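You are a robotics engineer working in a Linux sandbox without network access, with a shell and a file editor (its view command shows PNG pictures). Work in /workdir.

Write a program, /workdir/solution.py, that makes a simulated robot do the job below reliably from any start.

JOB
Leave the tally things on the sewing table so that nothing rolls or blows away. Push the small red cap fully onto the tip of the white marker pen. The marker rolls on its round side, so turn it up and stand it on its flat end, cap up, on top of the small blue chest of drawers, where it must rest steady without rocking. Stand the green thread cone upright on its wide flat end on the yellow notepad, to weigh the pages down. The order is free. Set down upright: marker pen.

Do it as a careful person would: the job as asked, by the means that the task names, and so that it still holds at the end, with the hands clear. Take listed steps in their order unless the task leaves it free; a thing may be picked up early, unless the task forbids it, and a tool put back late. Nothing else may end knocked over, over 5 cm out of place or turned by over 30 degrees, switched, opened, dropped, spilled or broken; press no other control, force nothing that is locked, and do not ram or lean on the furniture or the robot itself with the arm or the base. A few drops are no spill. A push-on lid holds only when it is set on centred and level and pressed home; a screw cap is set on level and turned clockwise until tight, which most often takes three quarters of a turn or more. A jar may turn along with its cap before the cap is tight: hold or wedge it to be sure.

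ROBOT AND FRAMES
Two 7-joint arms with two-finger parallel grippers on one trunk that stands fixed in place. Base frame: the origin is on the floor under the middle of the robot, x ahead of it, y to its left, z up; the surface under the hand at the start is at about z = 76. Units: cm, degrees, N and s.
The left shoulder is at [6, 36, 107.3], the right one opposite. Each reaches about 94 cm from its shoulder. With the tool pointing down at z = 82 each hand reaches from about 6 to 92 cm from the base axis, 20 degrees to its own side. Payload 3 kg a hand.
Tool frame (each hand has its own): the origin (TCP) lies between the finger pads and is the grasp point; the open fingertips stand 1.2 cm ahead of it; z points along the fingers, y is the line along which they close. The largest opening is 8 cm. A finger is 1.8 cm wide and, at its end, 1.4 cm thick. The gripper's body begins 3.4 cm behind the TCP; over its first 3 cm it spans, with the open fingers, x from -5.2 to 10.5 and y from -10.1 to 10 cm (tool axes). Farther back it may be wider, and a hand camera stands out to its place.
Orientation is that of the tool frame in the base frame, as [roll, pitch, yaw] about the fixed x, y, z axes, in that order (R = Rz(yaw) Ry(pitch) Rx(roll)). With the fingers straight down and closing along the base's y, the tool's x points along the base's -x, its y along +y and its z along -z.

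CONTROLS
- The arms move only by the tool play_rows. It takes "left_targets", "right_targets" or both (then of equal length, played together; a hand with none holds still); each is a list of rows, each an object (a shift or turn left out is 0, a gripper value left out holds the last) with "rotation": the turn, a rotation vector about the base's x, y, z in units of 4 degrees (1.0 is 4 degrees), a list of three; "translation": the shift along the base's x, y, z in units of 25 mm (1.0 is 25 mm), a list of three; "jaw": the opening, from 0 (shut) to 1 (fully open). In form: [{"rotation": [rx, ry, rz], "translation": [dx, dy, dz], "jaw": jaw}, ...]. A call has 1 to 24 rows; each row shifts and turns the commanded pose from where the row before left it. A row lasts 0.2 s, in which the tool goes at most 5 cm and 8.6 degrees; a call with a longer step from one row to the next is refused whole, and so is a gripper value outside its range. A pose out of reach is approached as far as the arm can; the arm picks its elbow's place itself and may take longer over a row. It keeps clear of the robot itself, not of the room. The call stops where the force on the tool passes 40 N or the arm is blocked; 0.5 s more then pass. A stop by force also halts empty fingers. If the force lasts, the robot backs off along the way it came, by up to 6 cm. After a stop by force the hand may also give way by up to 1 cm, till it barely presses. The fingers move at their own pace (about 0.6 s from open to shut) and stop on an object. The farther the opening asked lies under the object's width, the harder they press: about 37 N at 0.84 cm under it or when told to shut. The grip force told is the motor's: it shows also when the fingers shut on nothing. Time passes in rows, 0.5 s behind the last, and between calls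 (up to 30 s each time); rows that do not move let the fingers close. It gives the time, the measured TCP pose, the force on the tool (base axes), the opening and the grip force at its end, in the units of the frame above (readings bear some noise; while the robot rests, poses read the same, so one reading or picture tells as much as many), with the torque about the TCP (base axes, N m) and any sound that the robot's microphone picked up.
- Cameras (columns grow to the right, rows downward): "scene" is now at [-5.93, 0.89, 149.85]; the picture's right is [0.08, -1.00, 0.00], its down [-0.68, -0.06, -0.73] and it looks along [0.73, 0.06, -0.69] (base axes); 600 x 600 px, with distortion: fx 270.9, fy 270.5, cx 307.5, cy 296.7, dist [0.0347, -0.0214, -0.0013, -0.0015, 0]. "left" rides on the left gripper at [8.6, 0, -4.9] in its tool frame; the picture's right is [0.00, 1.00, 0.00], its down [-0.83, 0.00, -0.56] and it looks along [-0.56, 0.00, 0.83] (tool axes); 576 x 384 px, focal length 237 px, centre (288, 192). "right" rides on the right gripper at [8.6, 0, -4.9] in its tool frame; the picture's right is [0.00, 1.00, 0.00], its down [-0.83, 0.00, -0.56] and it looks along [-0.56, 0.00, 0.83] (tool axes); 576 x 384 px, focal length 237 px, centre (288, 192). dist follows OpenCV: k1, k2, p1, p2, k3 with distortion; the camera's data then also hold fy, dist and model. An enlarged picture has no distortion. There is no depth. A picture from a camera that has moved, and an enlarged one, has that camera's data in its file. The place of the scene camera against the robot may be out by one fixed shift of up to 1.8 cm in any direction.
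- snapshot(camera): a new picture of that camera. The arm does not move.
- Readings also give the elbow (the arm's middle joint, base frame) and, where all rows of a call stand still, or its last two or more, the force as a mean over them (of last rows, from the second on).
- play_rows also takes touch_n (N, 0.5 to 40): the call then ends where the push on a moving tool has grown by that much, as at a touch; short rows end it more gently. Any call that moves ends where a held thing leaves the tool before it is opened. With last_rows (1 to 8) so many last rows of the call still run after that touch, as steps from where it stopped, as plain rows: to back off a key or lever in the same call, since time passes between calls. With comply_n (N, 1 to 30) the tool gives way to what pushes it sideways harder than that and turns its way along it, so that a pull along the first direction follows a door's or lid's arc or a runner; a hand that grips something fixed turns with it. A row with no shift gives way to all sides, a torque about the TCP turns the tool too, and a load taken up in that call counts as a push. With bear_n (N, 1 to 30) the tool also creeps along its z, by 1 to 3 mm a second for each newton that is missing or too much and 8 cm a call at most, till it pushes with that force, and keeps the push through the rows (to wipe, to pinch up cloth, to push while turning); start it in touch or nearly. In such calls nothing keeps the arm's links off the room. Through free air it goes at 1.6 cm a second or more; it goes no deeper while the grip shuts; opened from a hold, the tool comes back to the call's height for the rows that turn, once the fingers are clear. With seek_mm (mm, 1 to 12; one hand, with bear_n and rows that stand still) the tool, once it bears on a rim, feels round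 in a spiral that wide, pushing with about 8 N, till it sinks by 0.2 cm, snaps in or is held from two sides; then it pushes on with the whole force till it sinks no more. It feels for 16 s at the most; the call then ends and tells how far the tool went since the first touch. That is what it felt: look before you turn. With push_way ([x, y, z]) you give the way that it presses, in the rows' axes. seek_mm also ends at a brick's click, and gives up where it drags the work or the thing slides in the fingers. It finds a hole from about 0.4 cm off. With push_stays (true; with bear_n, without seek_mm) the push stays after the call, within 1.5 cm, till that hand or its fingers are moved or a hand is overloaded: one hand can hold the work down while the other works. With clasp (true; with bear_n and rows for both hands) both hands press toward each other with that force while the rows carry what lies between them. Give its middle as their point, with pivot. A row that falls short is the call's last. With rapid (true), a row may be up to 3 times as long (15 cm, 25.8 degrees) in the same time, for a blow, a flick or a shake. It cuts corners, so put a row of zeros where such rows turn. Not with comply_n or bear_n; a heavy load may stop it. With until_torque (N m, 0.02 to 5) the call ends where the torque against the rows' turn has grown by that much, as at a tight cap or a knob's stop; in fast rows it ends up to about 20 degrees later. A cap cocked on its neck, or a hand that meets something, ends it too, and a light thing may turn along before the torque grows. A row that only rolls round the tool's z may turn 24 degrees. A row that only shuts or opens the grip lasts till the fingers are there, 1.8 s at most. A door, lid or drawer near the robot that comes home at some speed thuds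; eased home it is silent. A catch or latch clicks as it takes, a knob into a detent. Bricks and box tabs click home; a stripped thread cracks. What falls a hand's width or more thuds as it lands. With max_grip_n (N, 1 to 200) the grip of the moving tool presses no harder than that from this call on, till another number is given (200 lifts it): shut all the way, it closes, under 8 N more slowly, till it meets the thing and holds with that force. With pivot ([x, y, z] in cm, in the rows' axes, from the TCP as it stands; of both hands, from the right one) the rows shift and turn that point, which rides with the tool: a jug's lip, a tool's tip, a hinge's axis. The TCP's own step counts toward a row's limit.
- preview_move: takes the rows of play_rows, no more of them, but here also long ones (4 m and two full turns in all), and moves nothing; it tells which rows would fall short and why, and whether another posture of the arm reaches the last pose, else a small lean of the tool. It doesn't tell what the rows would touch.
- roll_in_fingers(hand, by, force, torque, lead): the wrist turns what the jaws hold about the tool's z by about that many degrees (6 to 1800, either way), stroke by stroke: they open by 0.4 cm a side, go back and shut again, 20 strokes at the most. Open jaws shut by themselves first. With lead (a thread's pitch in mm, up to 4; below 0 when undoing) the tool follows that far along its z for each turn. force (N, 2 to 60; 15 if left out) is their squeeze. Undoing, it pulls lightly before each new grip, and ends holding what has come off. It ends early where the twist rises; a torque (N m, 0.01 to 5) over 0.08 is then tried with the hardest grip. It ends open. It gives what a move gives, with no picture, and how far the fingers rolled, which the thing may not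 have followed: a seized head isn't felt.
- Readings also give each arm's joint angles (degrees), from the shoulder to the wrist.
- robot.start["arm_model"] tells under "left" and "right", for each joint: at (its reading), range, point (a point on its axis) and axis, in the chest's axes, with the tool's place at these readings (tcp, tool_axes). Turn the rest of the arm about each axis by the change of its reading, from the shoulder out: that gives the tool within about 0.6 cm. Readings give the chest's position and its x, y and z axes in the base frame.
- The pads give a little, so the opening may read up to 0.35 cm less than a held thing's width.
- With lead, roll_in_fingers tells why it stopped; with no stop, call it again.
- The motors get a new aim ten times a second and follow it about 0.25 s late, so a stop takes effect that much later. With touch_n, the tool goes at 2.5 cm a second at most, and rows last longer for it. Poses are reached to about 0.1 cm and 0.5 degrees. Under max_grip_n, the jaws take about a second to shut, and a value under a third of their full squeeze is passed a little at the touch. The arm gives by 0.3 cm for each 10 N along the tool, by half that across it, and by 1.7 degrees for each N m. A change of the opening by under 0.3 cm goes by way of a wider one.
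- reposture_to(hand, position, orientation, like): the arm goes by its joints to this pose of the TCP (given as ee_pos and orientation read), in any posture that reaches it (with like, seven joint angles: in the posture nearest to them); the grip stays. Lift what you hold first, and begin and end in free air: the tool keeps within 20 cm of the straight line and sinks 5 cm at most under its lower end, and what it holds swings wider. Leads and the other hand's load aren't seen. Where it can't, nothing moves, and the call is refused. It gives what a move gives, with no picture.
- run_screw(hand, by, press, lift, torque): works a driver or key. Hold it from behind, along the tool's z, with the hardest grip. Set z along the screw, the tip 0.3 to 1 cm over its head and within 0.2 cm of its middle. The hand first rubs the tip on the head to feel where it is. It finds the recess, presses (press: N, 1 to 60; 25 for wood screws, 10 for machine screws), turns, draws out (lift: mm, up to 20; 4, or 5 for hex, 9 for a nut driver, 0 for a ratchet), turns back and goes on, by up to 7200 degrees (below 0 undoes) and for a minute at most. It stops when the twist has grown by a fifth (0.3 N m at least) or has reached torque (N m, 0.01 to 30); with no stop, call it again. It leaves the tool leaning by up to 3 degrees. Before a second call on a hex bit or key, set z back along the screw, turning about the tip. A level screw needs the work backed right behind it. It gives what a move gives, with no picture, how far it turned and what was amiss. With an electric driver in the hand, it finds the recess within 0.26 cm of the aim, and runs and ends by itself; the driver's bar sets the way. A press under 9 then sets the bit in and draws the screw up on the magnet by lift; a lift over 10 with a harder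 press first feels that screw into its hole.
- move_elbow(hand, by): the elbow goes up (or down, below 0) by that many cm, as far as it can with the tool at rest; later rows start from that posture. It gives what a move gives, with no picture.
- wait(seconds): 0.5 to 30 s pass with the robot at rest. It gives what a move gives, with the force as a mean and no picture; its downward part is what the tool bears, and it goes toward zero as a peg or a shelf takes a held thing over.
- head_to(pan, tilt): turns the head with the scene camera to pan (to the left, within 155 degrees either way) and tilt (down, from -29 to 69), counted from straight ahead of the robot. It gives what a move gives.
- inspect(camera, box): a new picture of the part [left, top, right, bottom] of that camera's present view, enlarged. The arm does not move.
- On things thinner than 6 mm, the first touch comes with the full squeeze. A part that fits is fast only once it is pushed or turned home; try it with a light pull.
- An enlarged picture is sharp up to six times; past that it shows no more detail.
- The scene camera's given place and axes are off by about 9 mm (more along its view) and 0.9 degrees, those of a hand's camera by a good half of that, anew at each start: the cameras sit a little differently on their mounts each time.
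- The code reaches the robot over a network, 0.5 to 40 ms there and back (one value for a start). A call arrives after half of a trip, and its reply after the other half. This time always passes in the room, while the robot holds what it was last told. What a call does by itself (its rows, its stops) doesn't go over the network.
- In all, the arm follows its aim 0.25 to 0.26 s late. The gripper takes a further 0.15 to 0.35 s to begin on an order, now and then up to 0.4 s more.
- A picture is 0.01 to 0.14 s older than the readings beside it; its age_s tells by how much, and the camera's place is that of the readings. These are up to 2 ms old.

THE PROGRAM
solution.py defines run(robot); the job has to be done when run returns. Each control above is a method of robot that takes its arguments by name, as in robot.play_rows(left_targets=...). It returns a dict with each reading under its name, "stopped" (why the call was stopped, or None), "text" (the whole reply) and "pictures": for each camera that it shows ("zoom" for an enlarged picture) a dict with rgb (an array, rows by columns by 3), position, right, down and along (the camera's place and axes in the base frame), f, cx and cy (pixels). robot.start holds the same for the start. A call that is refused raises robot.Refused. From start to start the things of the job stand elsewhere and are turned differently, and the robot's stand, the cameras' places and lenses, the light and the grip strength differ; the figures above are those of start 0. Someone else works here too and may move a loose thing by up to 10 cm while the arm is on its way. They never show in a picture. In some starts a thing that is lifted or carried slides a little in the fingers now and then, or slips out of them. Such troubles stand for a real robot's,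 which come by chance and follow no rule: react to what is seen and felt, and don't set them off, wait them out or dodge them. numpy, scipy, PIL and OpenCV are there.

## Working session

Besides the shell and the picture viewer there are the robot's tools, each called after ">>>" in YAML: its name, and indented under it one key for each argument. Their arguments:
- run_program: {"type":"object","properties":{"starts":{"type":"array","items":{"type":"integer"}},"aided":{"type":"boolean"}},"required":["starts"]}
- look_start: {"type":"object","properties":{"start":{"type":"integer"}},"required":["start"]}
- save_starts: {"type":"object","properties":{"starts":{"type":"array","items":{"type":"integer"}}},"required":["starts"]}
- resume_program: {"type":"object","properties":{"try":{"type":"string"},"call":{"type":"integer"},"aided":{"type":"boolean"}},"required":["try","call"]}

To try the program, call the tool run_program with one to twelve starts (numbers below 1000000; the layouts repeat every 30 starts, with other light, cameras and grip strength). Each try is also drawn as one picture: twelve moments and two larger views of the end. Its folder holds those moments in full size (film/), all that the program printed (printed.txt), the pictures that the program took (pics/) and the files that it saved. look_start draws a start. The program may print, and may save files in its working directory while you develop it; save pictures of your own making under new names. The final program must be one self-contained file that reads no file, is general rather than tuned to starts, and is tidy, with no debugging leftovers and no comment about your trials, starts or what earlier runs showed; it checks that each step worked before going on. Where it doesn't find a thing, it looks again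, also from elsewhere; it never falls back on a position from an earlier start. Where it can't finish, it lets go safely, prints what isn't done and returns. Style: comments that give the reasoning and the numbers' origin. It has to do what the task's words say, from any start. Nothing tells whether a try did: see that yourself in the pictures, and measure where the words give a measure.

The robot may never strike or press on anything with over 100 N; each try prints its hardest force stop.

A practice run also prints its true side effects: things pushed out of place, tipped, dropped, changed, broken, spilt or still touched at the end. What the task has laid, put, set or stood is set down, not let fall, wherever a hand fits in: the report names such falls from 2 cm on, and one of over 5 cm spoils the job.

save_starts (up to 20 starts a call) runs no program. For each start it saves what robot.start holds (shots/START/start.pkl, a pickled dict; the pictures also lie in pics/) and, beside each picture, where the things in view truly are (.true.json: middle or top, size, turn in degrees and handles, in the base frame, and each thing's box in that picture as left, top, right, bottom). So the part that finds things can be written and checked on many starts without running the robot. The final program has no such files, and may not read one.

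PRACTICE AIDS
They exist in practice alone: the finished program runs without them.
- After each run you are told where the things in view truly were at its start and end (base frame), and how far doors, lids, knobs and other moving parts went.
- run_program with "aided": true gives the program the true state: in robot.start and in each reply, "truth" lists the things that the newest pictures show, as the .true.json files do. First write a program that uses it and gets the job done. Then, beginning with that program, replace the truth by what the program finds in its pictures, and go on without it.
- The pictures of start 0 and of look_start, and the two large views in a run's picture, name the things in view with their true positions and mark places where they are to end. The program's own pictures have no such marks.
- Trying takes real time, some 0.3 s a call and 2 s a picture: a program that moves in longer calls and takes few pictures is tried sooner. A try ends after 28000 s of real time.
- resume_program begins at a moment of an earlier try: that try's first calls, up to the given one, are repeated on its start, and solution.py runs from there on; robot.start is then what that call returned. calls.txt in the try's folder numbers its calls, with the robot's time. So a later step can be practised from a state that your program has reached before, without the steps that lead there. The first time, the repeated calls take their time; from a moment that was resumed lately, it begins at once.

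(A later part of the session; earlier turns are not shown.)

```bash
cd /workdir && cat src/c_move.py
```

```text
# ------------------------------------------------------------------------------------ moving

def tool_pose(stance):
    """At heading 0 and tilt 0 the fingers point down and the camera is on the robot's side.

    A positive tilt raises the camera. The heading is not wrapped: it follows the last joint.
    """
    return pose(stance[:3], "ZXY", stance[3], stance[4], stance[5] + 180)


def tool_turns(stances):
    angles = stances[..., 3:].reshape(-1, 3) + (0, 0, 180)
    return Rotation.from_euler("ZXY", angles, degrees=True).as_matrix().reshape(stances.shape[:-1] + (3, 3))


def stance_of(matrix, near):
    heading, roll, tilt = Rotation.from_matrix(matrix[:3, :3] * (-1, 1, -1)).as_euler("ZXY", degrees=True)
    return np.r_[matrix[:3, 3], near + wrapped(heading - near), roll, tilt]


def shifted(stances, shift):
    return stances + np.concatenate([shift, np.zeros_like(shift)], -1)


def drawn_back(stances, distance):
    return shifted(stances, -distance * tool_turns(stances)[..., 2])


def upright(hold, foot, heading):
    """The stance at which a thing, at the pose hold in the tool, stands upright on the point foot."""
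    x, y, z = hold[:3, 2] * (-1, 1, -1)
    stance = np.array([0, 0, 0, heading, np.degrees(np.arcsin(y)), np.degrees(np.arctan2(-x, z))])
    return shifted(stance, foot - moved(tool_pose(stance), hold[:3, 3]))


def subdivide(paths, cm, degrees):
    """Paths (..., waypoint, 6) in steps no longer than given, without their first points."""
    pieces = []
    for start, end in zip(np.moveaxis(paths, -2, 0)[:-1], np.moveaxis(paths, -2, 0)[1:]):
        change = end - start
        longest = max(np.linalg.norm(change[..., :3], axis=-1).max() / cm,
                      np.linalg.norm(change[..., 3:], axis=-1).max() / degrees)
        count = int(np.ceil(longest - 1e-6))
        pieces += [start + change * (i + 1) / count for i in range(count)]
    return np.stack(pieces or [paths[..., -1, :]], -2)


# Balls (x, y, z, radius) that fill out the hand in the tool frame, as the other hand's camera shows it.
HAND_BALLS = np.array(
    [(0, y, -5.9, 2.5) for y in np.linspace(-7.8, 7.8, 9)]                  # the slim, wide body
    + [(x, y, -4.7, 1.3) for x in (-0.9, 0.9) for y in (-8.9, 8.9)]
    + [(-3.7, 0, -6, 2.0), (-3.7, 0, -7.5, 2.0)]                            # a block on its back
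    + [(9.2, 0, -6, 2.0), (6.8, 0, -7.5, 1.2), (4.5, 0, -8.5, 1.2)]         # the camera on its stalk
    + [(0, y, -8.5, 3.0) for y in np.linspace(-7.4, 7.4, 6)]
    + [(0, y, -13, 3.4) for y in (-6.6, 6.6)]                               # knob and cable
    + [(0, 0, z, 5.3) for z in (-14, -18, -22, -26)])                       # the wrist
FINGER_BALLS = np.array([(0, 0.7, 0.3, 1.0), (0, 0.9, -1.2, 1.1), (0, 1.5, -2.8, 1.5)]
                        + [(x, 1.0, 0.8, 0.6) for x in (-0.5, 0.5)])        # the outer corners of the tip
# Balls on the forearm: how far back from the wrist, how far toward its side plate, radius.
FOREARM_BALLS = np.array([(0, 0, 6), (0, 8, 5), (6, 8, 4.5), (12, 7.5, 4.5), (19, 4, 5.5), (26, 0, 6.3),
                          (32, 0, 6.5), (39, 0, 7.5)])


def finger_balls(opening):
    """The balls that fill out both fingers, in the tool frame."""
    return np.vstack([np.c_[points, FINGER_BALLS[:, 3]] for points in finger_points(FINGER_BALLS[:, :3], opening)])


class Chain:
    """One arm's joints, worked out for many postures at once."""

    def __init__(self, model, chest, plate_side):
        self.points, self.axes = moved(chest, model["point"]), np.array(model["axis"]) @ chest[:3, :3].T
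        self.tcp, self.tool = moved(chest, model["tcp"]), chest[:3, :3] @ np.array(model["tool_axes"]).T
        self.at, self.limits, self.plate_side = np.array(model["at"]), np.array(model["range"]), plate_side

    def forward(self, joints):
        """The tool's place and axes, and a point and the axis of each joint."""
        turn, shift, points, axes = np.eye(3)[None], np.zeros((len(joints), 3)), [], []
        for point, axis, angle in zip(self.points, self.axes, np.radians(joints - self.at).T[..., None, None]):
            cross = np.cross(np.eye(3), axis)
            points.append(turn @ point + shift)
            turn = turn @ (np.eye(3) + np.sin(angle) * cross + (1 - np.cos(angle)) * cross @ cross)
            axes.append(turn @ axis)
            shift = points[-1] - turn @ point
        return turn @ self.tcp + shift, turn @ self.tool, np.stack(points, 1), np.stack(axes, 1)

    def forearm(self, points, axes):
        back = axes[:, 4] * np.sign(((points[:, 3] - points[:, 4]) * axes[:, 4]).sum(1, keepdims=True))
        return (points[:, None, 4] + back[:, None] * FOREARM_BALLS[:, :1]
                + self.plate_side * axes[:, None, 5] * FOREARM_BALLS[:, 1:2])

    def follow(self, joints, steps):
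        """Joint angles, miss in cm and forearm balls at each step of paths (path, step, 6).

        Like the robot, this takes the least joint motion that does each step.
        """
        angles, misses, forearms = [], [], []
        for place, turn in zip(np.moveaxis(steps[..., :3], 1, 0), np.moveaxis(tool_turns(steps), 1, 0)):
            for last in (False, False, False, True):
                tcp, tool, points, axes = self.forward(joints)
                # 30 cm of shift weigh as much as a radian of turn.
                error = np.c_[(place - tcp) / 30, np.cross(tool, turn, axis=1).sum(2) / 2]
                if not last:
                    rates = np.concatenate([np.cross(axes, tcp[:, None] - points) / 30, axes], 2)
                    pull = np.linalg.solve(rates.transpose(0, 2, 1) @ rates + 1e-3 * np.eye(6), error[..., None])
                    joints = joints + np.degrees(rates @ pull)[..., 0]
            angles.append(joints)
            misses.append(30 * np.linalg.norm(error, axis=1))
            forearms.append(self.forearm(points, axes))
        return np.stack(angles, 1), np.stack(misses, 1), np.stack(forearms, 1)


class Link:
    """The robot, with its latest readings."""

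    def __init__(self, robot):
        self.robot, self.readings = robot, dict(robot.start)

    def call(self, name, **arguments):
        try:
            reply = getattr(self.robot, name)(**arguments)
        except self.robot.Refused as refusal:
            raise Trouble(f"the robot refused {name}: {refusal}") from None
        self.readings.update(reply)
        return reply


class Arm:
    """One arm with its gripper and camera."""

    LEAST_ROOM = 0.4        # cm; things are placed to about 0.3 cm
    LEAST_MARGIN = 5.0      # degrees; at a joint's limit the robot swings its elbow far out

    def __init__(self, name, link):
        self.name, self.link = name, link
        start = link.readings
        chest = np.eye(4)
        chest[:3] = np.c_[np.transpose(start["chest axes"]), start["chest position"]]
        self.chain = Chain(start["arm_model"][name], chest, -1 if name == "left" else 1)
        self.home = self.aim = stance_of(self.pose, 0)
        self.gains = white_gains(start["pictures"][name])
        self.mount = calibrate_mount(start["pictures"][name], self.opening)
        self.load = self.hold = None    # the shape that is held, and its pose in the tool frame
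        self.scene = self.other = None

    def reading(self, key):
        return np.array(self.link.readings[f"{self.name}_{key}"], float)

    @property
    def pose(self):
        return pose(self.reading("ee_pos"), "ZYX", *self.reading("orientation")[::-1])

    @property
    def stance(self):
        return stance_of(self.pose, self.aim[3])

    @property
    def opening(self):
        return float(self.reading("opening"))

    @property
    def barely_holds(self):
        """Whether the load has slid so far that only its last 1.5 cm are between the fingers."""
        return -self.hold[:3, 3] @ self.hold[:3, 2] > self.load.height - 0.3

    # Pictures

    def view_of(self, picture):
        tool = self.pose
        parts = [HAND_FRONT] + [finger for part in FINGER_PARTS for finger in finger_points(part, self.opening)]
        return View(picture, tool @ self.mount, self.gains, [moved(tool, part) for part in parts],
                    self.load and {self.load: tool @ self.hold})

    def snapshot(self):
        return self.link.call("snapshot", camera=self.name)["pictures"][self.name]

    def close_up(self, points):
        """An enlarged picture that takes in these points."""
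        lens = self.link.robot.start["pictures"][self.name]
        size = np.array(lens["rgb"].shape[1::-1])
        seen = local(self.pose @ self.mount, points)
        pixels = np.clip(seen[:, :2] / np.maximum(seen[:, 2:], 1) * lens["f"] + (lens["cx"], lens["cy"]), 0, size)
        # A box of the picture's own proportions; past six times an enlargement shows no more.
        box = np.floor(size * np.clip((np.ptp(pixels, axis=0) / size).max(), 1 / 6, 1))
        corner = np.clip(np.round((pixels.min(0) + pixels.max(0) - box) / 2), 0, size - box)
        reply = self.link.call("inspect", camera=self.name, box=[int(edge) for edge in (*corner, *(corner + box))])
        return reply["pictures"]["zoom"]

    # Planning

    def balls(self):
        """Middles and radii of the balls that fill out this arm as it stands."""
        _, _, points, axes = self.chain.forward(self.reading("joint angles")[None])
        return (np.vstack([moved(self.pose, HAND_BALLS[:, :3]), self.chain.forearm(points, axes)[0]]),
                np.r_[HAND_BALLS[:, 3], FOREARM_BALLS[:, 2]])

    def room(self, centres, radii, obstacles, floor):
        """The least gap between balls (..., ball, 3) and the obstacles, the floor and the other arm."""
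        gaps = centres[..., 2] - floor
        for matrix, prisms in obstacles:
            inside = local(matrix, centres)
            for prism in prisms:
                gaps = np.minimum(gaps, prism.distance(inside))
        # The robot keeps its arms a few cm apart, and would leave the path to do so.
        others, other_radii = self.other.balls()
        apart = cdist(centres.reshape(-1, 3), others) - other_radii - 4
        return (np.minimum(gaps, apart.min(1).reshape(gaps.shape)) - radii).min(-1)

    def cost(self, paths, joints, opening, obstacles, load=None, floor=None, ends_only=False):
        """What speaks against each path (path, waypoint, 6), and the joint angles at its end.

        The cost is infinite where a path is out of reach or blocked. load is a held (shape, hold).
        With a floor given the hand is at work there, and only the fingers may come down to it.
        ends_only is for looking ahead, where the way between two stances is chosen later.
        """
        steps = subdivide(paths, *((8, 18) if ends_only else (2, 8) if floor else (1.2, 7)))
        checked = slice(-1, None) if ends_only else slice(None)
        tips = finger_balls(opening)
        if load:
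            shape, hold = load
            radius = shape.prisms[0].radius
            axis = np.outer(np.linspace(radius, shape.height - radius, 7), UP)
            tips = np.vstack([tips, np.c_[moved(hold, axis), np.full(7, radius)]])
        turns, places = np.swapaxes(tool_turns(steps[:, checked]), -1, -2), steps[:, checked, None, :3]
        room = np.minimum(self.room(HAND_BALLS[:, :3] @ turns + places, HAND_BALLS[:, 3], obstacles, floor or TABLE_Z),
                          self.room(tips[:, :3] @ turns + places, tips[:, 3], obstacles, 0 if floor else TABLE_Z))
        costs, joints = np.full(len(paths), np.inf), np.broadcast_to(joints, (len(paths), 7)).copy()
        free = np.flatnonzero(room.min(1) > self.LEAST_ROOM)
        if len(free):
            angles, misses, forearms = self.chain.follow(joints[free], steps[free])
            room = np.minimum(room[free], self.room(forearms[:, checked], FOREARM_BALLS[:, 2], obstacles, TABLE_Z))
            margin = np.minimum(angles - self.chain.limits[:, 0], self.chain.limits[:, 1] - angles).min(2)
            # The arm loses a way to move when it is stretched (elbow under 27 degrees) or the wrist is straight.
            margin = np.minimum(margin, angles[..., 3] - 27)
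            straight = np.exp(-(angles[..., 5] / 10) ** 2)
            crowding = 30 * np.exp(-np.abs(room) / 1.2) + (30 * np.exp(-np.abs(margin) / 8) + 6 * straight)[:, checked]
            swing = np.abs(np.diff(angles, axis=1, prepend=joints[free, None])).max(2).sum(1)
            # A hand that catches a corner in passing drags the thing along, so sideways moves should leave
            # 1.5 cm or more. Each degree of turn swings the hand's ends by 0.17 cm.
            moves = np.diff(steps[free], axis=1, prepend=paths[free, :1]) * (1, 1, 0, 0.17, 0.17, 0.17)
            grazing = 0 if floor else 100 * (np.exp(-np.abs(room) / 0.35) * np.linalg.norm(moves, axis=2)).sum(1)
            allowed = (room.min(1) > self.LEAST_ROOM) & (margin.min(1) > self.LEAST_MARGIN) & (misses.max(1) < 0.5)
            costs[free] = np.where(allowed, crowding.max(1) + crowding.mean(1) + grazing + swing / 40, np.inf)
            joints[free] = angles[:, -1]
        return costs, joints

    def route(self, goal, opening):
        """The best way to a stance: straight, or up, across (perhaps nearer the robot) and down."""
        start, (inward, leftward) = self.aim, self.scene.table[:3, :2].T
        paths = [np.linspace(start, goal, 5)]
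        for rise in (0, 4, 9, 15, 23):
            up, down = start.copy(), goal.copy()
            up[2] = down[2] = max(start[2], goal[2]) + rise
            for nearer, turned in product((0, 12, 24), (0.5, 0, 1)):
                between = shifted((up + down) / 2, -nearer * inward)
                between[3:] = up[3:] + turned * (down - up)[3:]
                paths.append([start, up, between, down, goal])
        if self.load and goal[2] > start[2] + 6:    # a load may also stay low until it is well over the table
            for share, x, y in product((0.3, 0.6), (0, 4, 8), (0, -4, 4)):
                low = shifted(start + share * (goal - start), x * inward + y * leftward)
                high = low.copy()
                low[2], high[2] = start[2], goal[2]
                paths.append([start, low, high, (high + goal) / 2, goal])
        paths, load = np.array(paths), self.load and (self.load, self.hold)
        legs = np.linalg.norm(np.diff(paths[..., :3], axis=1), axis=2)
        costs = legs.sum(1) / 12
        if load:    # a thing that slips out bounces about a third as far as it fell, and should stay on the table
            points = np.linspace(paths[:, :-1, :3], paths[:, 1:, :3], 7)
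            scatter = np.maximum(points[..., 2] - TABLE_Z, 1) / 3
            risk = np.exp(-np.maximum(self.scene.from_edge(points), 0) / scatter) + scatter / 30
            costs += 2 * (risk.mean(0) * legs).sum(1)
        costs += self.cost(paths, self.reading("joint angles"), opening, self.scene.obstacles(), load)[0]
        return paths[costs.argmin(), 1:] if np.isfinite(costs).any() else None

    # Moving

    def send(self, rows, **options):
        return self.link.call("play_rows", **{self.name + "_targets": rows}, **options)

    def play(self, stances, opening=None, cm=3.0, degrees=7.0, give=0.15, **options):
        """Go through stances on straight lines; returns why the robot stopped early, or None.

        A load counts as having slid when the opening changes by more than give.
        """
        steps = subdivide(np.vstack([self.aim, stances]), cm, degrees)
        turns = Rotation.from_matrix(tool_turns(np.vstack([self.aim, steps])))
        # Rows count shifts in 2.5 cm and turns in 4 degrees, and the jaw in its full 8 cm.
        rows = [{"translation": (shift / 2.5).tolist(), "rotation": (turn / 4).tolist()} for shift, turn in
                zip(np.diff(steps[:, :3], axis=0, prepend=self.aim[None, :3]),
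                    (turns[1:] * turns[:-1].inv()).as_rotvec(degrees=True))]
        if opening is not None:
            rows[0]["jaw"] = opening / 8
        # A load that slides down drags over the table, so it is felt for after every 4.5 cm.
        # The cone would be caught by its top and pulled over on so long a way.
        count = int(np.clip((1.5 if self.load is CONE else 4.5) / cm, 1, 24)) if self.load else 24
        for first in range(0, len(rows), count):
            before = self.opening
            reply = self.send(rows[first:first + count], **options)
            self.aim = steps[:first + count][-1]
            off = self.stance - self.aim
            # The robot counts on from its aim, but from where it is after a stop or a miss.
            if reply["stopped"] or np.linalg.norm(off[:3]) > 0.3 or np.linalg.norm(off[3:]) > 1.2:
                self.aim = self.stance
            if self.load and (abs(self.opening - before) > give or self.reading("grip_force") < 5):
                raise Slid(f"the {self.load.name} slid in the fingers")
            if reply["stopped"]:
                return reply["stopped"]
            if np.linalg.norm(off[:3]) > 1.5 or np.linalg.norm(off[3:]) > 5:
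                raise Trouble(f"the {self.name} hand fell short by {np.linalg.norm(off[:3]):.1f} cm")
        return None

    def go(self, stances, opening=None, **options):
        """Like play, for a move on which nothing should be met."""
        stopped = self.play(stances, opening, **options)
        if stopped:
            raise Trouble(f"the {self.name} hand was stopped: {stopped}")

    def travel(self, goals, opening=None, **options):
        """Go to the first of the goals to which there is a free way, and return its index."""
        for rise in (0, 4, 4):      # a hand that is hemmed in may get free by going straight up
            if rise:
                self.go([shifted(self.aim, UP * rise)], cm=0.5)
            for index, goal in enumerate(goals):
                path = self.route(goal, max(self.opening, opening or 0))
                if path is not None:
                    self.go(path, opening, cm=1.5 if self.load else 3.0, **options)
                    return index
        raise Blocked(f"there is no free way for the {self.name} hand")

    def press(self, force):
        """Push straight down with a force for 5 s and ease off again; returns the robot's replies in words."""
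        text = self.send([{}] * 24, bear_n=force, push_way=[0, 0, -1])["text"]
        # To push, the robot has put its aim 0.05 cm under the tool for each newton.
        text += self.send([{"translation": [0, 0, 0.05 * force / 2.5]}])["text"]
        self.aim = self.stance
        return text

    def grip(self, opening):
        """Open or shut the fingers; the further rows give them time to get there."""
        self.send([{"jaw": opening / 8}, {}, {}])
```

```bash
cd /workdir && sed -n 1,400p src/d_job.py
```

```text
# ----------------------------------------------------------------------------------- the job

GOOD_FIT = 0.33             # misfit; a right match leaves under 0.2, a wrong one mostly over 0.5
HOVER = 7.0                 # this far back from a grip the thing is in the middle of the picture
CLEAR_Z = 91.0              # with the TCP this high the fingers pass over cone, chest and standing pen
HEADINGS = np.arange(-240, 241, 15)
TILTS = (-45, -35, -25, -12, 0, 15, 30, 45, 60, 75)
LYING_TILTS = {-35: 8, -25: 0, -18: 0, -12: 0, -5: 0, 5: 8, 15: 12}     # with what speaks against each
HOOK_LEAN = 22.0            # leaning so, the cap's low rim passes the neck's top before its high rim lands


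@dataclass(frozen=True)
class Grip:
    """How a kind of thing is taken."""
    standing: dict          # heights on its axis to choose from when it stands, each with what speaks against it
    lying: dict             # the same when it lies
    width: float
    opening: float          # with which the fingers come to it
    askew: int              # the most by which this opening lets them come askew to it when it lies
    lift: float = 2.5       # how high over a surface it is carried

    def fits(self, opening):
        return 0.7 < opening / self.width < 1.4


# Standing things are taken high, so that their tops stay off the gripper's body. A lying one is
# taken near its middle, yet far enough from its foot for the hand to clear the table once it is level.
# The cone can slide 3.2 cm and still be held; it should then not yet catch on the pad.
GRIPS = {CONE: Grip({9.2: 0}, {7.0: 0, 8.5: 5}, 5.2, 8.0, 12, 4.2),
         PEN: Grip({7.0: 0}, {5.8: 0, 4.6: 2, 7.0: 12, 8.0: 20}, 1.7, 4.5, 36),
         CAP: Grip({2.5: 0, 3.3: 5}, {2.5: 0, 3.2: 3}, 1.8, 4.5, 36),
         CAPPED: Grip({11.25: 0}, {6.5: 0, 5.0: 3, 8.0: 3, 11.25: 10}, 1.7, 4.5, 36)}


def settled(hold):
    """The pose of a thing in the tool once the flat pads have pushed it straight and to their middle."""
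    axis = hold[:3, 2]
    on_axis = moved(hold, UP * (-hold[:3, 3] @ axis))
    turn = np.eye(4)
    turn[:3, :3] = Rotation.align_vectors([axis * (1, 0, 1)], [axis])[0].as_matrix()
    return pose(on_axis * (1, 0, 1)) @ turn @ pose(-on_axis) @ hold


def framing(shape, matrix, margin):
    """Points that a picture of a thing's coloured parts has to take in."""
    return surroundings(np.vstack(shape.coloured), matrix, margin)


class Job:
    def __init__(self, robot):
        self.link = Link(robot)
        self.arms = [Arm(name, self.link) for name in HANDS]
        self.scene = None
        self.loose = [CHEST, CONE, PAD, CAP, PEN]       # large things first: they hide the small ones
        self.tried = []                                 # the stances of all grips so far

    # Finding things

    def scene_view(self, picture=None):
        picture = picture or self.link.call("snapshot", camera="scene")["pictures"]["scene"]
        camera = np.eye(4)
        camera[:3] = np.c_[picture["right"], picture["down"], picture["along"], picture["position"]]
        return View(picture, camera, white_gains(picture))

    def survey(self):
        pictures = self.link.robot.start["pictures"]
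        hand_views = [arm.view_of(pictures[arm.name]) for arm in self.arms]
        views = hand_views + [self.scene_view(pictures["scene"])]
        table = find_table(views)
        for pan in (0, 45, -45, 90, -90):
            if table is None:
                self.link.call("head_to", pan=pan, tilt=45)
                views.append(self.scene_view())
                table = find_table(views)
        if table is None:
            raise Trouble("the table was not found")
        self.scene = Scene(table)
        for arm, other in zip(self.arms, self.arms[::-1]):
            arm.scene, arm.other = self.scene, other
        for arm, view in zip(self.arms, hand_views):
            self.look(arm, view)

    def look(self, arm, view=None):
        """Bring what is known of the loose things up to date with what a hand's camera shows."""
        scene, things = self.scene, self.scene.things
        view = view or arm.view_of(arm.snapshot())
        close_ups = {}

        def explains(shape, point):
            gap = view.project(moved(things[shape], shape.middle)) - view.project(point)
            return np.linalg.norm(gap) * view.depth(point) / view.f < 1.5

        def close_up(point):
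            pixel = tuple(view.project(point).round())
            if pixel not in close_ups:
                close_ups[pixel] = arm.view_of(arm.close_up(point + block(*[(-2.8, 2.8)] * 3)))
            return close_ups[pixel]

        for shape in self.loose:
            if shape is arm.load:
                continue
            known, lacking = scene.agreement(view, shape)
            unseen = shape in things and known == np.inf
            patches = scene.patches(view, shape)
            if shape.colour != "red":
                results = [scene.match(view, shape, *patch) for patch in patches]
            elif unseen or lacking < 0.5 or shape in things and any(explains(shape, point) for point, _ in patches):
                continue
            else:   # a few pixels wide in the whole picture, so each patch that may be it is enlarged
                results = [scene.match(close_up(point), shape, point, floor) for point, floor in patches
                           if not any(other.colour == "red" and explains(other, point) for other in things)]
            error, matrix = best(results)
            # What is known gives way only to a clearly better match.
            if error < (0.08 if unseen else min(0.6 * known, GOOD_FIT)):
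                things[shape] = matrix
            elif 0.55 < lacking < np.inf and view.depth(things[shape][:3, 3]) < 40:
                scene.forget(shape)     # it is gone; farther off, a pole could have hidden it

    def focus(self, arm, shape, picture=None):
        """Measure a thing from close by, where it is thought to be; forget it if it is not there."""
        matrix = self.scene.things.get(shape)
        if matrix is None:
            return False
        view = arm.view_of(picture or arm.close_up(framing(shape, matrix, 1.0)))
        point = moved(matrix, shape.middle)
        error, matrix = self.scene.match(view, shape, point, self.scene.floor(point))
        # The glossy table mirrors things and widens their outlines, so a match in the expected place may be poorer.
        if error < GOOD_FIT or error < 1.7 * GOOD_FIT and np.linalg.norm(moved(matrix, shape.middle) - point) < 0.4:
            self.scene.things[shape] = matrix
            return True
        self.scene.forget(shape)
        return False

    def nearest_arms(self, point):
        return sorted(self.arms, key=lambda arm: np.linalg.norm(arm.chain.points[0] - point))

    def peer(self, point, side=0):
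        """Look at a point from above, from a height at which the hand clears all loose things."""
        facing = heading_of(self.scene.table[:3, 0]) + side
        stances = np.array([(0, 0, 0, facing + turn, 0, tilt)
                            for tilt in (15, 0, 30, -15) for turn in (0, -25, 25, -50, 50)], float)
        for stance in stances:
            camera = tool_pose(stance) @ CAMERA_MOUNT
            sight = camera[:3, :3] @ (0, -0.1, 1)       # a little above the picture's middle, off the fingers
            stance[:3] = point + sight * (TABLE_Z + 27 + camera[2, 3] - point[2]) / sight[2] - camera[:3, 3]
        for arm in self.nearest_arms(point):
            costs = arm.cost(np.stack([np.tile(arm.aim, (len(stances), 1)), stances], 1), arm.reading("joint angles"),
                             8, self.scene.obstacles(), ends_only=True)[0] + np.arange(len(stances)) / 5
            if np.isfinite(costs).any():
                arm.travel(stances[np.argsort(costs)[:min(np.isfinite(costs).sum(), 4)]], 8.0)
                self.look(arm)
                return

    def likely_points(self, shape):
        """Where to look for a thing: where it last was, where the head sees its colour, then all over."""
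        if shape in self.scene.last_seen:
            yield self.scene.last_seen[shape][:3, 3], 0
        for point, _ in self.scene.patches(self.scene_view(), shape):
            yield point, 0
        for side in (0, -70, 70):
            for x, y in ((14, 22), (14, -24), (32, 22), (34, -24), (14, 4), (48, -20)):
                yield moved(self.scene.table, (x, y, 0)), side

    def need(self, shape):
        """The pose of a thing, after a search if it is not known."""
        if shape not in self.scene.things and any(arm.load for arm in self.arms):
            raise Trouble(f"the {shape.name} is out of sight, and a search needs empty hands")
        for point, side in self.likely_points(shape) if shape not in self.scene.things else ():
            try:
                self.peer(point, side)
            except Trouble as trouble:
                print(f"While looking for the {shape.name}: {trouble}.")
            if shape in self.scene.things:
                break
        if shape not in self.scene.things:
            raise Missing(f"the {shape.name} is nowhere to be seen on the table")
        return self.scene.things[shape]

    def check_hold(self, arm, picture=None):
        """Make sure that the load is still held, and measure how it now sits in the fingers."""
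        shape = arm.load
        if not GRIPS[shape].fits(arm.opening):
            raise Trouble(f"the {shape.name} is no longer in the fingers")
        for margin in (1.2, 5.0):
            view = arm.view_of(picture or arm.close_up(framing(shape, arm.pose @ arm.hold, margin)))
            error, hold = self.scene.match_held(view, shape, arm.pose, arm.hold)
            if error < GOOD_FIT:
                arm.hold = hold
                return
            picture = None
        raise Trouble(f"the {shape.name} does not show in the fingers as it should")

    # Choosing grips and places

    def sidestep(self, shape, matrix, stances):
        """Shift grips of the wide open fingers off a lying thing's middle, where that gives the hand room.

        So it is got out of a corner: as the fingers shut, they sweep in what lies between them.
        """
        offsets = block((0, -0.6, 0.6, -1.2, 1.2), (0, -1.3, 1.3, -2.6, 2.6), (0,))
        level = np.swapaxes(tool_turns(stances * (1, 1, 1, 1, 0, 0)), 1, 2)
        options = shifted(stances[:, None], offsets @ level)
        places, turns = options[..., None, :3], tool_turns(stances)[:, None]
        balls = np.vstack([HAND_BALLS, finger_balls(8.0)])
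        room = self.scene.room(balls[:, :3] @ np.swapaxes(turns, 2, 3) + places,
                               skip=(shape, *self.scene.bases(matrix[:3, 3]))) - balls[:, 3]
        costs = 30 * np.exp(-room.min(2) / 1.2) + 4 * np.linalg.norm(offsets, axis=1)
        # Its axis has to cross the pads, which are 1.8 cm wide, and the fingers have to come down beside it.
        axis = moved(matrix, np.outer(np.linspace(0.6, shape.height - 0.6, 25), UP))
        ahead, aside, _ = np.moveaxis(np.abs((axis - places) @ turns), -1, 0)
        radius = shape.prisms[0].radius
        caught = (ahead < 0.7).any(2) & ((aside < 3.8 - radius) | (ahead > 1.2 + radius)).all(2)
        costs[~caught & offsets.any(1)] = np.inf
        return options[np.arange(len(options)), costs.argmin(1)]

    def grips(self, shape, matrix, to_stand):
        """Stances from which a thing can be gripped, what speaks against each, and where on it they grip."""
        grip = GRIPS[shape]
        facing = heading_of(matrix[:3, 2])
        if stands(matrix):
            choices = [(along, heading, tilt, cost) for along, cost in grip.standing.items()
                       for heading in HEADINGS for tilt in TILTS]
        elif to_stand:
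            # The camera is on the side of its top, so that it still shows when the thing is turned up.
            # Where room is short the pads may close askew: they then turn the thing into line.
            choices = [(along, facing + turn + askew, tilt, cost + abs(askew) / 2 + tilt_cost)
                       for along, cost in grip.lying.items() for tilt, tilt_cost in LYING_TILTS.items()
                       for turn in (-180, 180) for askew in range(-grip.askew, grip.askew + 1, 12)]
        else:
            # Only to move it, any grip of the wide open fingers will do; the cap even fits in lengthwise.
            most = {CONE: 15, CAP: 90}.get(shape, 60)
            askews = {heading: abs(wrapped(heading - facing, 180)) for heading in facing % 15 + HEADINGS}
            choices = [(along, heading, tilt, cost + (askew / 12) ** 2 + abs(tilt) / 8)
                       for at, cost in grip.lying.items() for along in (at, shape.height - at)
                       for tilt in TILTS for heading, askew in askews.items() if askew < most + 1]
        alongs, headings, tilts, costs = np.array(choices, float).T
        points = moved(matrix, np.outer(alongs, UP))
        if shape is CONE and not stands(matrix):    # taken at its axis, it would reach up to the gripper's body
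            points[:, 2] += 0.6
        # The corners of the fingertips, 1.2 cm ahead and 0.9 cm aside, stay 0.2 cm off the surface.
        lowest = 1.2 * np.cos(np.radians(tilts)) + 0.9 * np.abs(np.sin(np.radians(tilts)))
        points[:, 2] = np.maximum(points[:, 2], self.scene.floor(points[0]) + lowest + 0.2)
        stances = np.c_[points, headings, 0 * tilts, tilts]
        if not to_stand and not stands(matrix):
            stances = self.sidestep(shape, matrix, stances)
            costs += 4 * np.linalg.norm(stances[:, :3] - points, axis=1)
        points, turns = stances[:, :3], tool_turns(stances)
        balls = local(matrix, HAND_BALLS[:, :3] @ np.swapaxes(turns, 1, 2) + points[:, None])
        gaps = np.min([prism.distance(balls) - HAND_BALLS[:, 3] for prism in shape.prisms], (0, 2))
        costs[gaps < 0.5] = np.inf
        for earlier in self.tried:      # if the thing is still there, a grip like that one did not lead on
            costs += 20 * ((np.linalg.norm(points - earlier[:3], axis=1) < 2)
                           & (np.abs(wrapped(headings - earlier[3])) < 10))
        if not stands(matrix):      # as it is turned into line, its ends should not push anything aside
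            lines = np.cross(turns[..., 1], UP)
            lines *= np.sign(lines @ matrix[:3, 2:3])
            ends = points + lines * np.stack([-alongs, shape.height - alongs])[..., None]
            costs += 20 * np.maximum(RADIUS - self.scene.room(ends, skip=(shape,)).min(0), 0)
        elif shape in (CAP, CAPPED):
            # The clip meets a pad when it points some 35 degrees off the way along them, and its
            # direction is seen to about 15 degrees.
            across = np.abs(turns[..., 1] @ matrix[:3, 0])
            costs += 3 * across + 25 * np.clip((across - 0.35) / 0.27, 0, 1) ** 2
        return stances, costs, alongs

    def reach(self, arm, origins, joints, stances, shape, opening, floor, hook=False):
        """The cost of working at each of some stances, coming from origins, and the joints there."""
        under = [base for base in (CHEST, PAD) if abs(TABLE_Z + base.height - floor) < 0.3]
        obstacles = self.scene.obstacles(skip=[shape, *under, *[PEN] * hook])
        away = drawn_back(stances, 1 if hook else HOVER)
        costs, joints = arm.cost(np.stack([np.broadcast_to(origins, away.shape), away], 1), joints,
                                 opening, obstacles, floor=floor, ends_only=True)
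        free = np.isfinite(costs)
        if free.any():
            more, joints[free] = arm.cost(np.stack([away, stances], 1)[free], joints[free], opening, obstacles,
                                          floor=floor)
            costs[free] += more
        return costs, joints

    def places(self, arm, origin, joints, shape, hold, spots):
        """Stances that stand a held thing on one of spots [(foot, cost)], best first, with cost and joints."""
        stances = np.array([upright(hold, np.zeros(3), heading) for heading in HEADINGS])
        stances = np.vstack([shifted(stances, np.tile(foot, (len(stances), 1))) for foot, _ in spots])
        foot = spots[0][0]
        hook = shape is CAP and PEN in self.scene.things and bool(np.linalg.norm(foot - self.neck_top()) < 3)
        floor = TABLE_Z if hook else foot[2]
        costs, joints = self.reach(arm, origin, joints, stances, shape, GRIPS[shape].opening, floor, hook)
        costs += np.repeat([cost for _, cost in spots], len(HEADINGS))
        order = np.argsort(costs)[:np.isfinite(costs).sum()]
        return stances[order], costs[order], joints[order]

    def plan(self, arm, shape, opening, stages):
        """Grips, best first, with which a thing can be stood at a spot of each stage in turn, and their costs.

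        A stage is (spots, height of the thing's origin over the spot).
        """
        matrix = self.scene.things[shape]
        stances, costs, alongs = self.grips(shape, matrix, to_stand=bool(stages))
        floor = self.scene.floor(moved(matrix, shape.middle))
        more, joints = self.reach(arm, arm.aim, arm.reading("joint angles"), stances, shape, opening, floor)
        costs += more
        totals, good = np.full(len(stances), np.inf), 0
        # Where a thing can be put depends on where and at what tilt it is gripped, not on the heading.
        while good < 10 and np.isfinite(costs).any():
            first = np.argmin(costs)
            origin, posture, onward = stances[first], joints[first], 0
            hold = settled(np.linalg.inv(tool_pose(origin)) @ matrix)
            for index, (spots, rise) in enumerate(stages):
                ends, end_costs, end_joints = self.places(arm, origin, posture, shape, hold @ pose(-UP * rise), spots)
                if not len(ends):
                    onward += 100 if index else np.inf      # after a first stage it can be taken anew
                    break
                origin, posture, onward = ends[0], end_joints[0], onward + end_costs[0]
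            alike = (alongs == alongs[first]) & (stances[:, 5] == stances[first, 5])
            totals[alike], costs[alike] = costs[alike] + onward, np.inf
            good += onward < 100
        order = np.argsort(totals)[:min(np.isfinite(totals).sum(), 6)]
        return stances[order], totals[order]

    def spots_on(self, base):
        """The middle of the chest or pad, and places round it that are still well in from the edges."""
        matrix, (half_x, half_y, _) = self.need(base), base.prisms[0].half
        offsets = [(x * (half_x - 6), y * (half_y - 6)) for x in (0, -1, 1) for y in (0, -1, 1)]
        return [(moved(matrix, (x, y, base.height)), 2.5 * np.hypot(x, y)) for x, y in offsets]

    def free_spots(self, shape, near, at_least=0.0):
        """Places on the table where a thing can stand with room round it: near a point, but that far from it."""
        grid = np.array([(x, y, 0) for x in range(5, 35, 2) for y in range(-35, 36, 2)], float)
        feet = moved(self.scene.table, grid)
        room = self.scene.room(feet + 5 * UP, skip=(shape, PAD))
        # A thing that topples against another can mostly be taken again, one that goes over either edge never.
        edges = np.c_[grid[:, 0], TABLE_HALF_WIDTH - np.abs(grid[:, 1])]
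        costs = 50 * np.exp(-room / 3) + 130 * np.exp(-edges / 4).sum(1)
        # The level hand needs room behind it, which the front of the table has; and a short way is a safe one.
        way = np.linalg.norm((feet - near)[:, :2], axis=1)
        costs += grid[:, 0] / 3 + way / 6 + (way / 8) ** 2
        for other in {CAP, PEN} & set(self.scene.things) - {shape}:     # the hand that takes either is 20 cm wide
            apart = np.linalg.norm((feet - moved(self.scene.things[other], other.middle))[:, :2], axis=1)
            costs += 10 * np.exp((11 - apart) / 2)
        free, spots = (room > shape.prisms[0].radius + 2) & (way >= at_least), []
        for index in np.argsort(costs):
            foot = feet[index]
            distinct = all(np.linalg.norm(foot - other) > 4.5 for other, _ in spots)
            if free[index] and distinct and len(spots) < 10 and not self.scene.over(PAD, foot, -7):
                spots.append((foot, costs[index]))
        return spots

    def neck_top(self):
        return moved(self.need(PEN), UP * NECK_TOP)

    # Taking and setting down

    def approach(self, shape, opening, stages):
        """Bring a hand over a thing and see it from there; returns the arm and the stance of its grip."""
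        watching, doubted = None, False
        for looks in range(6):
            onward = stages() if stages else []
            point = moved(self.need(shape), shape.middle)
            for arm in self.nearest_arms(point):
                grips, costs = self.plan(arm, shape, opening, onward)
                if len(grips):
                    break
            else:
                if watching or doubted:
                    raise Awkward(shape)
                self.scene.forget(shape)    # it may have been seen wrongly from afar
                doubted = True
                continue
            # The hand stays high until it has looked, for things may have been moved meanwhile.
            stations = drawn_back(grips, HOVER)
            stations[:, 2] = np.maximum(stations[:, 2], CLEAR_Z)
            off = stations - arm.aim
            near = (np.linalg.norm(off[:, :3], axis=1) < 3) & (np.abs(off[:, 3:]).max(1) < 8)
            near &= costs <= costs[0] + 8 * looks       # at first only a grip about as good as the best will do
            if arm is watching and near.any():
                return arm, grips[near.argmax()]
            try:
                arm.travel(stations, opening)
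            except Blocked:
                raise Awkward(shape) from None
            self.look(arm)
            watching = arm if self.focus(arm, shape) else None
        raise Trouble(f"the {shape.name} was never where the last look had shown it")

    def confirm(self, arm, shape):
        """Measure a thing afresh; returns by how much its place had to be put right."""
        before = self.scene.things[shape]
        if self.focus(arm, shape):
            after = self.scene.things[shape]
            shift = moved(after, shape.middle) - moved(before, shape.middle)
            if np.linalg.norm(shift) < 0.8 and after[:3, 2] @ before[:3, 2] > 0.99:
                return shift
        raise Trouble(f"the {shape.name} has been moved")

    def take(self, shape, stages=None):
        """Grip a thing in a way that suits the stages that stages() names, or else in any; returns the arm."""
        opening = GRIPS[shape].opening if stages else 8.0
        arm, grip = self.approach(shape, opening, stages)
        self.tried.append(grip)
        hover = drawn_back(grip, HOVER)
```

```bash
cd /workdir && sed -n 400,731p src/d_job.py
```

```text
        hover = drawn_back(grip, HOVER)
        arm.travel([hover])
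        try:
            # The last look is from between the fingers, where it is the most exact; a grip that only moves
            # a thing needs none, and may have its coloured end out of sight by then. A stop takes effect
            # 0.25 s late, so the last bit, where the fingertips come near the table, is crept.
            for short, step in ((0.7, 0.5), (0, 0.1)):
                if stages or short:
                    grip = shifted(grip, self.confirm(arm, shape))
                touched = arm.play([drawn_back(grip, short)], cm=step, touch_n=4)
                if touched and np.linalg.norm((arm.aim - grip)[:3]) > 0.4:
                    raise Trouble(f"the fingers touched something on their way to the {shape.name}")
            arm.grip(0)
            if not (GRIPS[shape].fits(arm.opening) if stages else arm.opening > 1):
                raise Trouble(f"the fingers shut to {arm.opening:.1f} cm, which is not the {shape.name}'s width")
        except Trouble:
            arm.grip(opening)
            arm.play([hover], cm=1.0)
            raise
        arm.load, arm.hold = shape, settled(np.linalg.inv(arm.pose) @ self.scene.remove(shape))
        return arm

    def lift(self, arm):
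        """Raise the load to the height at which it is carried, and see how it sits."""
        shape = arm.load
        for _ in range(4):
            points = np.vstack(shape.parts(arm.pose @ arm.hold))
            lack = self.scene.floor(points.mean(0)) + GRIPS[shape].lift - points[:, 2].min()
            if lack < 0.7:
                return
            if arm.barely_holds:    # it is all but down, so a fresh grip is safer than to go on
                self.give_up_load(arm)
                self.tried.clear()      # the grip itself was a good one
                raise Trouble(f"the {shape.name} slid to the fingertips")
            with suppress(Slid):
                arm.go([shifted(arm.aim, UP * lack)], cm=1.0)
            self.check_hold(arm)

    def bring(self, arm, spots, height):
        """Carry the load to that height over the best of the spots; returns the spot."""
        # The cone tapers, but all that tells of a slide along cap or barrel is a twitch of the reading.
        give = 0.15 if arm.load is CONE else 0.025
        for _ in range(6):
            stances = self.places(arm, arm.aim, arm.reading("joint angles"), arm.load, arm.hold, spots)[0][:8]
            if not len(stances):
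                break
            try:
                chosen = stances[arm.travel([shifted(stance, UP * height) for stance in stances], give=give)]
                return moved(tool_pose(chosen), arm.hold[:3, 3])
            except Slid:
                self.check_hold(arm)
                self.lift(arm)
        raise Trouble(f"the {arm.name} hand cannot bring the {arm.load.name} to its place")

    def set_down(self, arm, spots):
        """Stand the load upright on one of the spots that spots() names, let go and draw back."""
        shape = arm.load
        for _ in range(5):
            foot = self.bring(arm, spots(), GRIPS[shape].lift)
            self.check_hold(arm)
            self.look(arm)
            if min(np.linalg.norm(foot - other) for other, _ in spots()) > 1.5:     # the place has been moved
                continue
            try:
                arm.go([upright(arm.hold, foot + UP * 2.0, arm.aim[3])], cm=0.7, degrees=3)
                if not arm.play([upright(arm.hold, foot - UP * 1.2, arm.aim[3])], cm=0.15, touch_n=2):
                    raise Trouble(f"the {shape.name} met no surface where it was to stand")
                return self.let_go(arm, foot)
            except Slid:
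                self.check_hold(arm)
                self.lift(arm)
        raise Trouble(f"the {shape.name} did not come to stand on its place")

    def let_go(self, arm, foot):
        """Release a load that stands on the point foot, draw back and see that it stays standing."""
        shape = arm.load
        self.scene.things[shape] = pose(foot)
        arm.load = arm.hold = None
        # Loosened first, the fingers still hem it in while it settles on its foot.
        arm.grip(arm.opening + 0.6)
        arm.grip(GRIPS[shape].opening)
        arm.go([drawn_back(arm.aim, HOVER)], cm=1.0)
        self.look(arm)
        if not self.focus(arm, shape) or not stands(self.scene.things[shape]):
            raise Trouble(f"the {shape.name} does not stand where it was set down")

    def give_up_load(self, arm):
        """Lower whatever is between the fingers until it bears on something, let go and rise."""
        arm.grip(0)     # fingers that have just lost a thing take a moment to meet
        drop = arm.aim[2] - self.scene.floor(arm.aim[:3]) - 1.5
        if arm.opening > 0.5 and drop > 0 and arm.reading("mean force")[2] < 0.8:      # more, and it bears already
            with suppress(Trouble):
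                arm.play([shifted(arm.aim, -UP * drop)], cm=0.15, touch_n=2)
        self.scene.last_seen[arm.load] = pose((*arm.aim[:2], self.scene.floor(arm.aim[:3])))
        arm.load = arm.hold = None
        arm.grip(min(arm.opening + 2.8, 8))
        arm.go([shifted(arm.aim, UP * np.clip(CLEAR_Z - arm.aim[2], 4, 12))], cm=0.5, touch_n=4)
        self.look(arm)

    # Capping

    def line_up(self, arm):
        """Hold the cap over the pen, and measure both in one picture, so that camera errors cancel."""
        for _ in range(4):
            if not stands(self.need(PEN)):
                raise Trouble("the pen is no longer standing")
            # It comes in so high that it would pass over the nib even if it had slid unnoticed.
            top = self.bring(arm, [(self.neck_top(), 0)], 4.3)
            self.check_hold(arm)
            # A tilted hand looks down along the cap, which then hides the neck: it is held just so far
            # beyond the pen that the lines of sight past its clip clear the neck, 2.5 to 5.5 cm under it.
            x, _, z = (tool_pose(upright(arm.hold, np.zeros(3), 0)) @ arm.mount)[:3, 3]
            hidden_from = min(x - (1.3 + x) * (z + below) / max(z - rim, 0.1)
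                              for rim in (0, CAP_HEIGHT) for below in (2.5, 5.5))
            mouth = moved(pose(top, "Z", arm.aim[3]), (max(0.6 - hidden_from, 0), 0, 3.0))
            with suppress(Slid):
                arm.travel([upright(arm.hold, mouth, arm.aim[3])])
            self.look(arm)
            if PEN in self.scene.things:
                picture = arm.close_up(np.vstack([framing(PEN, self.scene.things[PEN], 0.5),
                                                  framing(CAP, arm.pose @ arm.hold, 0.5)]))
                self.check_hold(arm, picture)
                if self.focus(arm, PEN, picture) and np.linalg.norm(self.neck_top() - top) < 1.0:
                    return
        raise Trouble("the cap could not be lined up with the pen")

    def slip_on(self, arm):
        """Get the cap's mouth 1 cm down over the neck; returns whether it went.

        The bore is only some 0.3 mm wider than the neck. If a straight try lands on the neck, the
        cap is leaned, its low rim is hooked round the neck, and it is straightened as it sinks.
        """
        top, heading = self.neck_top(), arm.aim[3]

        def at(rise, aside=0.0, lean=0.0):
            stance = upright(arm.hold, np.zeros(3), heading) + (0, 0, 0, 0, 0, lean)
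            mouth = top + moved(pose((0, 0, 0), "Z", heading), (aside, 0, rise))
            return shifted(stance, mouth - moved(tool_pose(stance), arm.hold[:3, 3]))

        def feel(*stances):
            return arm.play(stances, cm=0.15, degrees=3, touch_n=3)

        def mouth_height():
            return moved(arm.pose, arm.hold[:3, 3])[2] - top[2]

        arm.go([at(3.0), at(1.6)], cm=0.7)
        if not feel(at(-1.0)):
            return True
        if mouth_height() < 0.55:    # higher up it stands on the nib, too far off for the hook
            top[2] += mouth_height()
            ways = np.array([[at(0.55), at(0.5, 0.25 * side, HOOK_LEAN * side)] for side in (1, -1)])
            costs = arm.cost(ways, arm.reading("joint angles"), arm.opening, self.scene.obstacles(skip=(PEN,)))[0]
            side = (1, -1)[np.argmin(costs)]
            lean = HOOK_LEAN * side
            arm.go([at(0.55)])
            if np.isfinite(costs.min()):
                feel(at(0.5, 0.25 * side, lean), at(0.1, 0.25 * side, lean), at(0, -0.3 * side, lean),
                     at(-0.25, -0.3 * side), at(-1.0))
            if mouth_height() < -0.8:
                return True
        arm.go([shifted(arm.aim, UP * 0.6), at(1.6), at(3.0)], cm=0.5, degrees=4)
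        return False

    def press_home(self, arm):
        """Push the cap down, with the table bearing the pen; returns whether it was heard to snap home.

        Its height would not tell: a cap that has gone down beside the neck rests just as high, on the barrel.
        """
        # Home is 1.5 cm farther down. If nothing is met on the way there, the pen is not under the cap.
        if arm.play([shifted(arm.aim, -UP * 2.2)], cm=0.15, touch_n=3):
            if "snap" in self.link.readings["text"] or any("snap" in arm.press(force) for force in (22, 30)):
                return True
        arm.go([shifted(arm.aim, UP * 6)], cm=0.5)
        return False

    def cap_pen(self):
        """Cap the standing pen and carry it by its cap on to the chest."""
        arm = self.take(CAP, lambda: [([(self.neck_top(), 0)], 0), (self.spots_on(CHEST), BARREL_TOP)])
        self.lift(arm)
        for _ in range(3):      # after that a fresh grip has the better chance
            self.line_up(arm)
            if self.slip_on(arm) and self.press_home(arm):
                break
        else:
            raise Trouble("the cap would not go home on the pen")
        foot = self.scene.remove(PEN)[:3, 3]
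        self.loose = [CHEST, CONE, PAD, CAPPED]
        arm.load, arm.hold = CAPPED, arm.hold @ pose(-UP * BARREL_TOP)
        if arm.barely_holds:    # it is then taken anew
            self.let_go(arm, foot)
        else:
            self.lift(arm)
            self.set_down(arm, lambda: self.spots_on(CHEST))

    # The two errands

    def stands_on(self, shape, base):
        matrix = self.need(shape)
        self.need(base)
        return (stands(matrix) and self.scene.over(base, matrix[:3, 3], 3.5)
                and abs(matrix[2, 3] - TABLE_Z - base.height) < 1)

    def transfer(self, shape, spots):
        arm = self.take(shape, lambda: [(spots(), 0)])
        self.lift(arm)
        self.set_down(arm, spots)

    def stand_on_table(self, shape, at_least=0.0):
        near = moved(self.need(shape), shape.middle)
        self.transfer(shape, lambda: self.free_spots(shape, near, at_least))

    def lay_anew(self, shape):
        """Take a lying thing in any grip and lay it in a free place, where it can be turned up."""
        near = moved(self.need(shape), shape.middle)
        arm = self.take(shape)
        arm.go([shifted(arm.aim, UP * 2.5)], cm=1.0)
        goals, costs = [], []
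        for (foot, cost), heading in product(self.free_spots(shape, near, at_least=8.0), HEADINGS):
            goal = np.r_[arm.aim[:3], heading, arm.aim[4:]]
            there = tool_pose(goal) @ arm.hold
            goals.append(shifted(goal, (foot - moved(there, UP * shape.height / 2)) * (1, 1, 0)))
            # Its top should point at the robot, but some 35 degrees aside, or the wrist would be straight.
            costs.append(cost + abs(abs(heading_of(-there[:3, 2] @ self.scene.table[:3, :3])) - 35) / 3)
        goals = np.reshape(goals, (-1, 6))
        costs += self.reach(arm, arm.aim, arm.reading("joint angles"), goals, shape, 8.0, TABLE_Z)[0]
        order = np.argsort(costs)[:min(np.isfinite(costs).sum(), 12)]
        for index in order:     # how well it could be turned up from each of the likeliest places
            self.scene.things[shape] = there = tool_pose(shifted(goals[index], -UP * 2.5)) @ arm.hold
            onward = [(self.free_spots(shape, moved(there, shape.middle)), 0)]
            costs[index] += self.plan(arm, shape, GRIPS[shape].opening, onward)[1].min(initial=200)
            self.scene.remove(shape)
        arm.travel(goals[order[np.argsort(costs[order])]])
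        self.give_up_load(arm)

    def make_way(self, shape):
        """What cannot go in one move may go in two or three; and cap and pen may hem each other in."""
        lies = not stands(self.need(shape))
        if lies or shape is not CAP:
            with suppress(Awkward):
                return self.stand_on_table(shape, at_least=8.0)
        if lies:
            with suppress(Awkward):
                return self.lay_anew(shape)
        if shape in (CAP, PEN):
            self.stand_on_table(PEN if shape is CAP else CAP, at_least=8.0)

    def cone_step(self):
        """Do the next thing for the cone; returns True if nothing was left to do."""
        if self.stands_on(CONE, PAD):
            return True
        self.transfer(CONE, lambda: self.spots_on(PAD))
        return False

    def marker_step(self):
        """Do the next thing for the marker; returns True if nothing was left to do."""
        if CAPPED in self.loose:
            if self.stands_on(CAPPED, CHEST):
                return True
            self.transfer(CAPPED, lambda: self.spots_on(CHEST))
        else:
            self.need(CAP)
            self.need(CHEST)
            if stands(self.need(PEN)):
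                self.cap_pen()
            else:
                self.stand_on_table(PEN)
        return False

    def recover(self):
        """After trouble: stand what is still held on the table, or else let it go gently."""
        for arm in self.arms:
            shape = arm.load
            if shape:
                with suppress(Trouble):
                    self.check_hold(arm)
                    self.set_down(arm, lambda: self.free_spots(shape, arm.aim[:3]))
            if arm.load:
                with suppress(Trouble):
                    self.give_up_load(arm)

    def park(self, arm):
        """Take a hand back to a little over where it began, if there is a free way."""
        if np.linalg.norm((arm.aim - arm.home)[:2]) > 1:
            with suppress(Trouble):
                arm.travel([shifted(arm.home, UP * rise) for rise in (3, 8, 14)], 8.0)
                self.look(arm)

    def attempt(self, step):
        """Repeat an errand's step until nothing is left to do; returns whether that was reached."""
        setbacks, awkward = Counter(), None
        for _ in range(16):
            try:
                if awkward:
                    self.make_way(awkward)
                elif step():
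                    return True
                awkward = None
            except Trouble as trouble:
                print(f"Setback: {trouble}.")
                self.recover()
                setbacks[str(trouble)] += 1
                if isinstance(trouble, Missing) or setbacks[str(trouble)] > 3:
                    break
                awkward = trouble.shape if isinstance(trouble, Awkward) and not awkward else None
        return False

    def run(self):
        """Do the job; returns what is not done."""
        self.survey()
        errands = [(self.cone_step, "the cone does not stand on the notepad"),
                   (self.marker_step, "the marker does not stand capped on the chest")]
        # The standing marker is easily upset, so it comes last. But where the cone is far from both
        # hands, one arm must reach round the thread stand for it, and is badly posed for fine work after.
        with suppress(Missing):
            if all(np.linalg.norm((self.need(CONE)[:3, 3] - arm.home[:3])[:2]) > 40 for arm in self.arms):
                errands.reverse()
        for _ in range(2):      # the second round sees to what was undone in the meantime
            undone = []
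            for step, text in errands:
                if not self.attempt(step):
                    undone.append(text)
                for arm in self.arms:
                    self.park(arm)
        return undone


def run(robot):
    try:
        undone = Job(robot).run()
    except Trouble as trouble:
        undone = [str(trouble), "neither the cone nor the marker has been put away"]
    print("Not done: " + "; ".join(undone) + "." if undone else "Done.")
```

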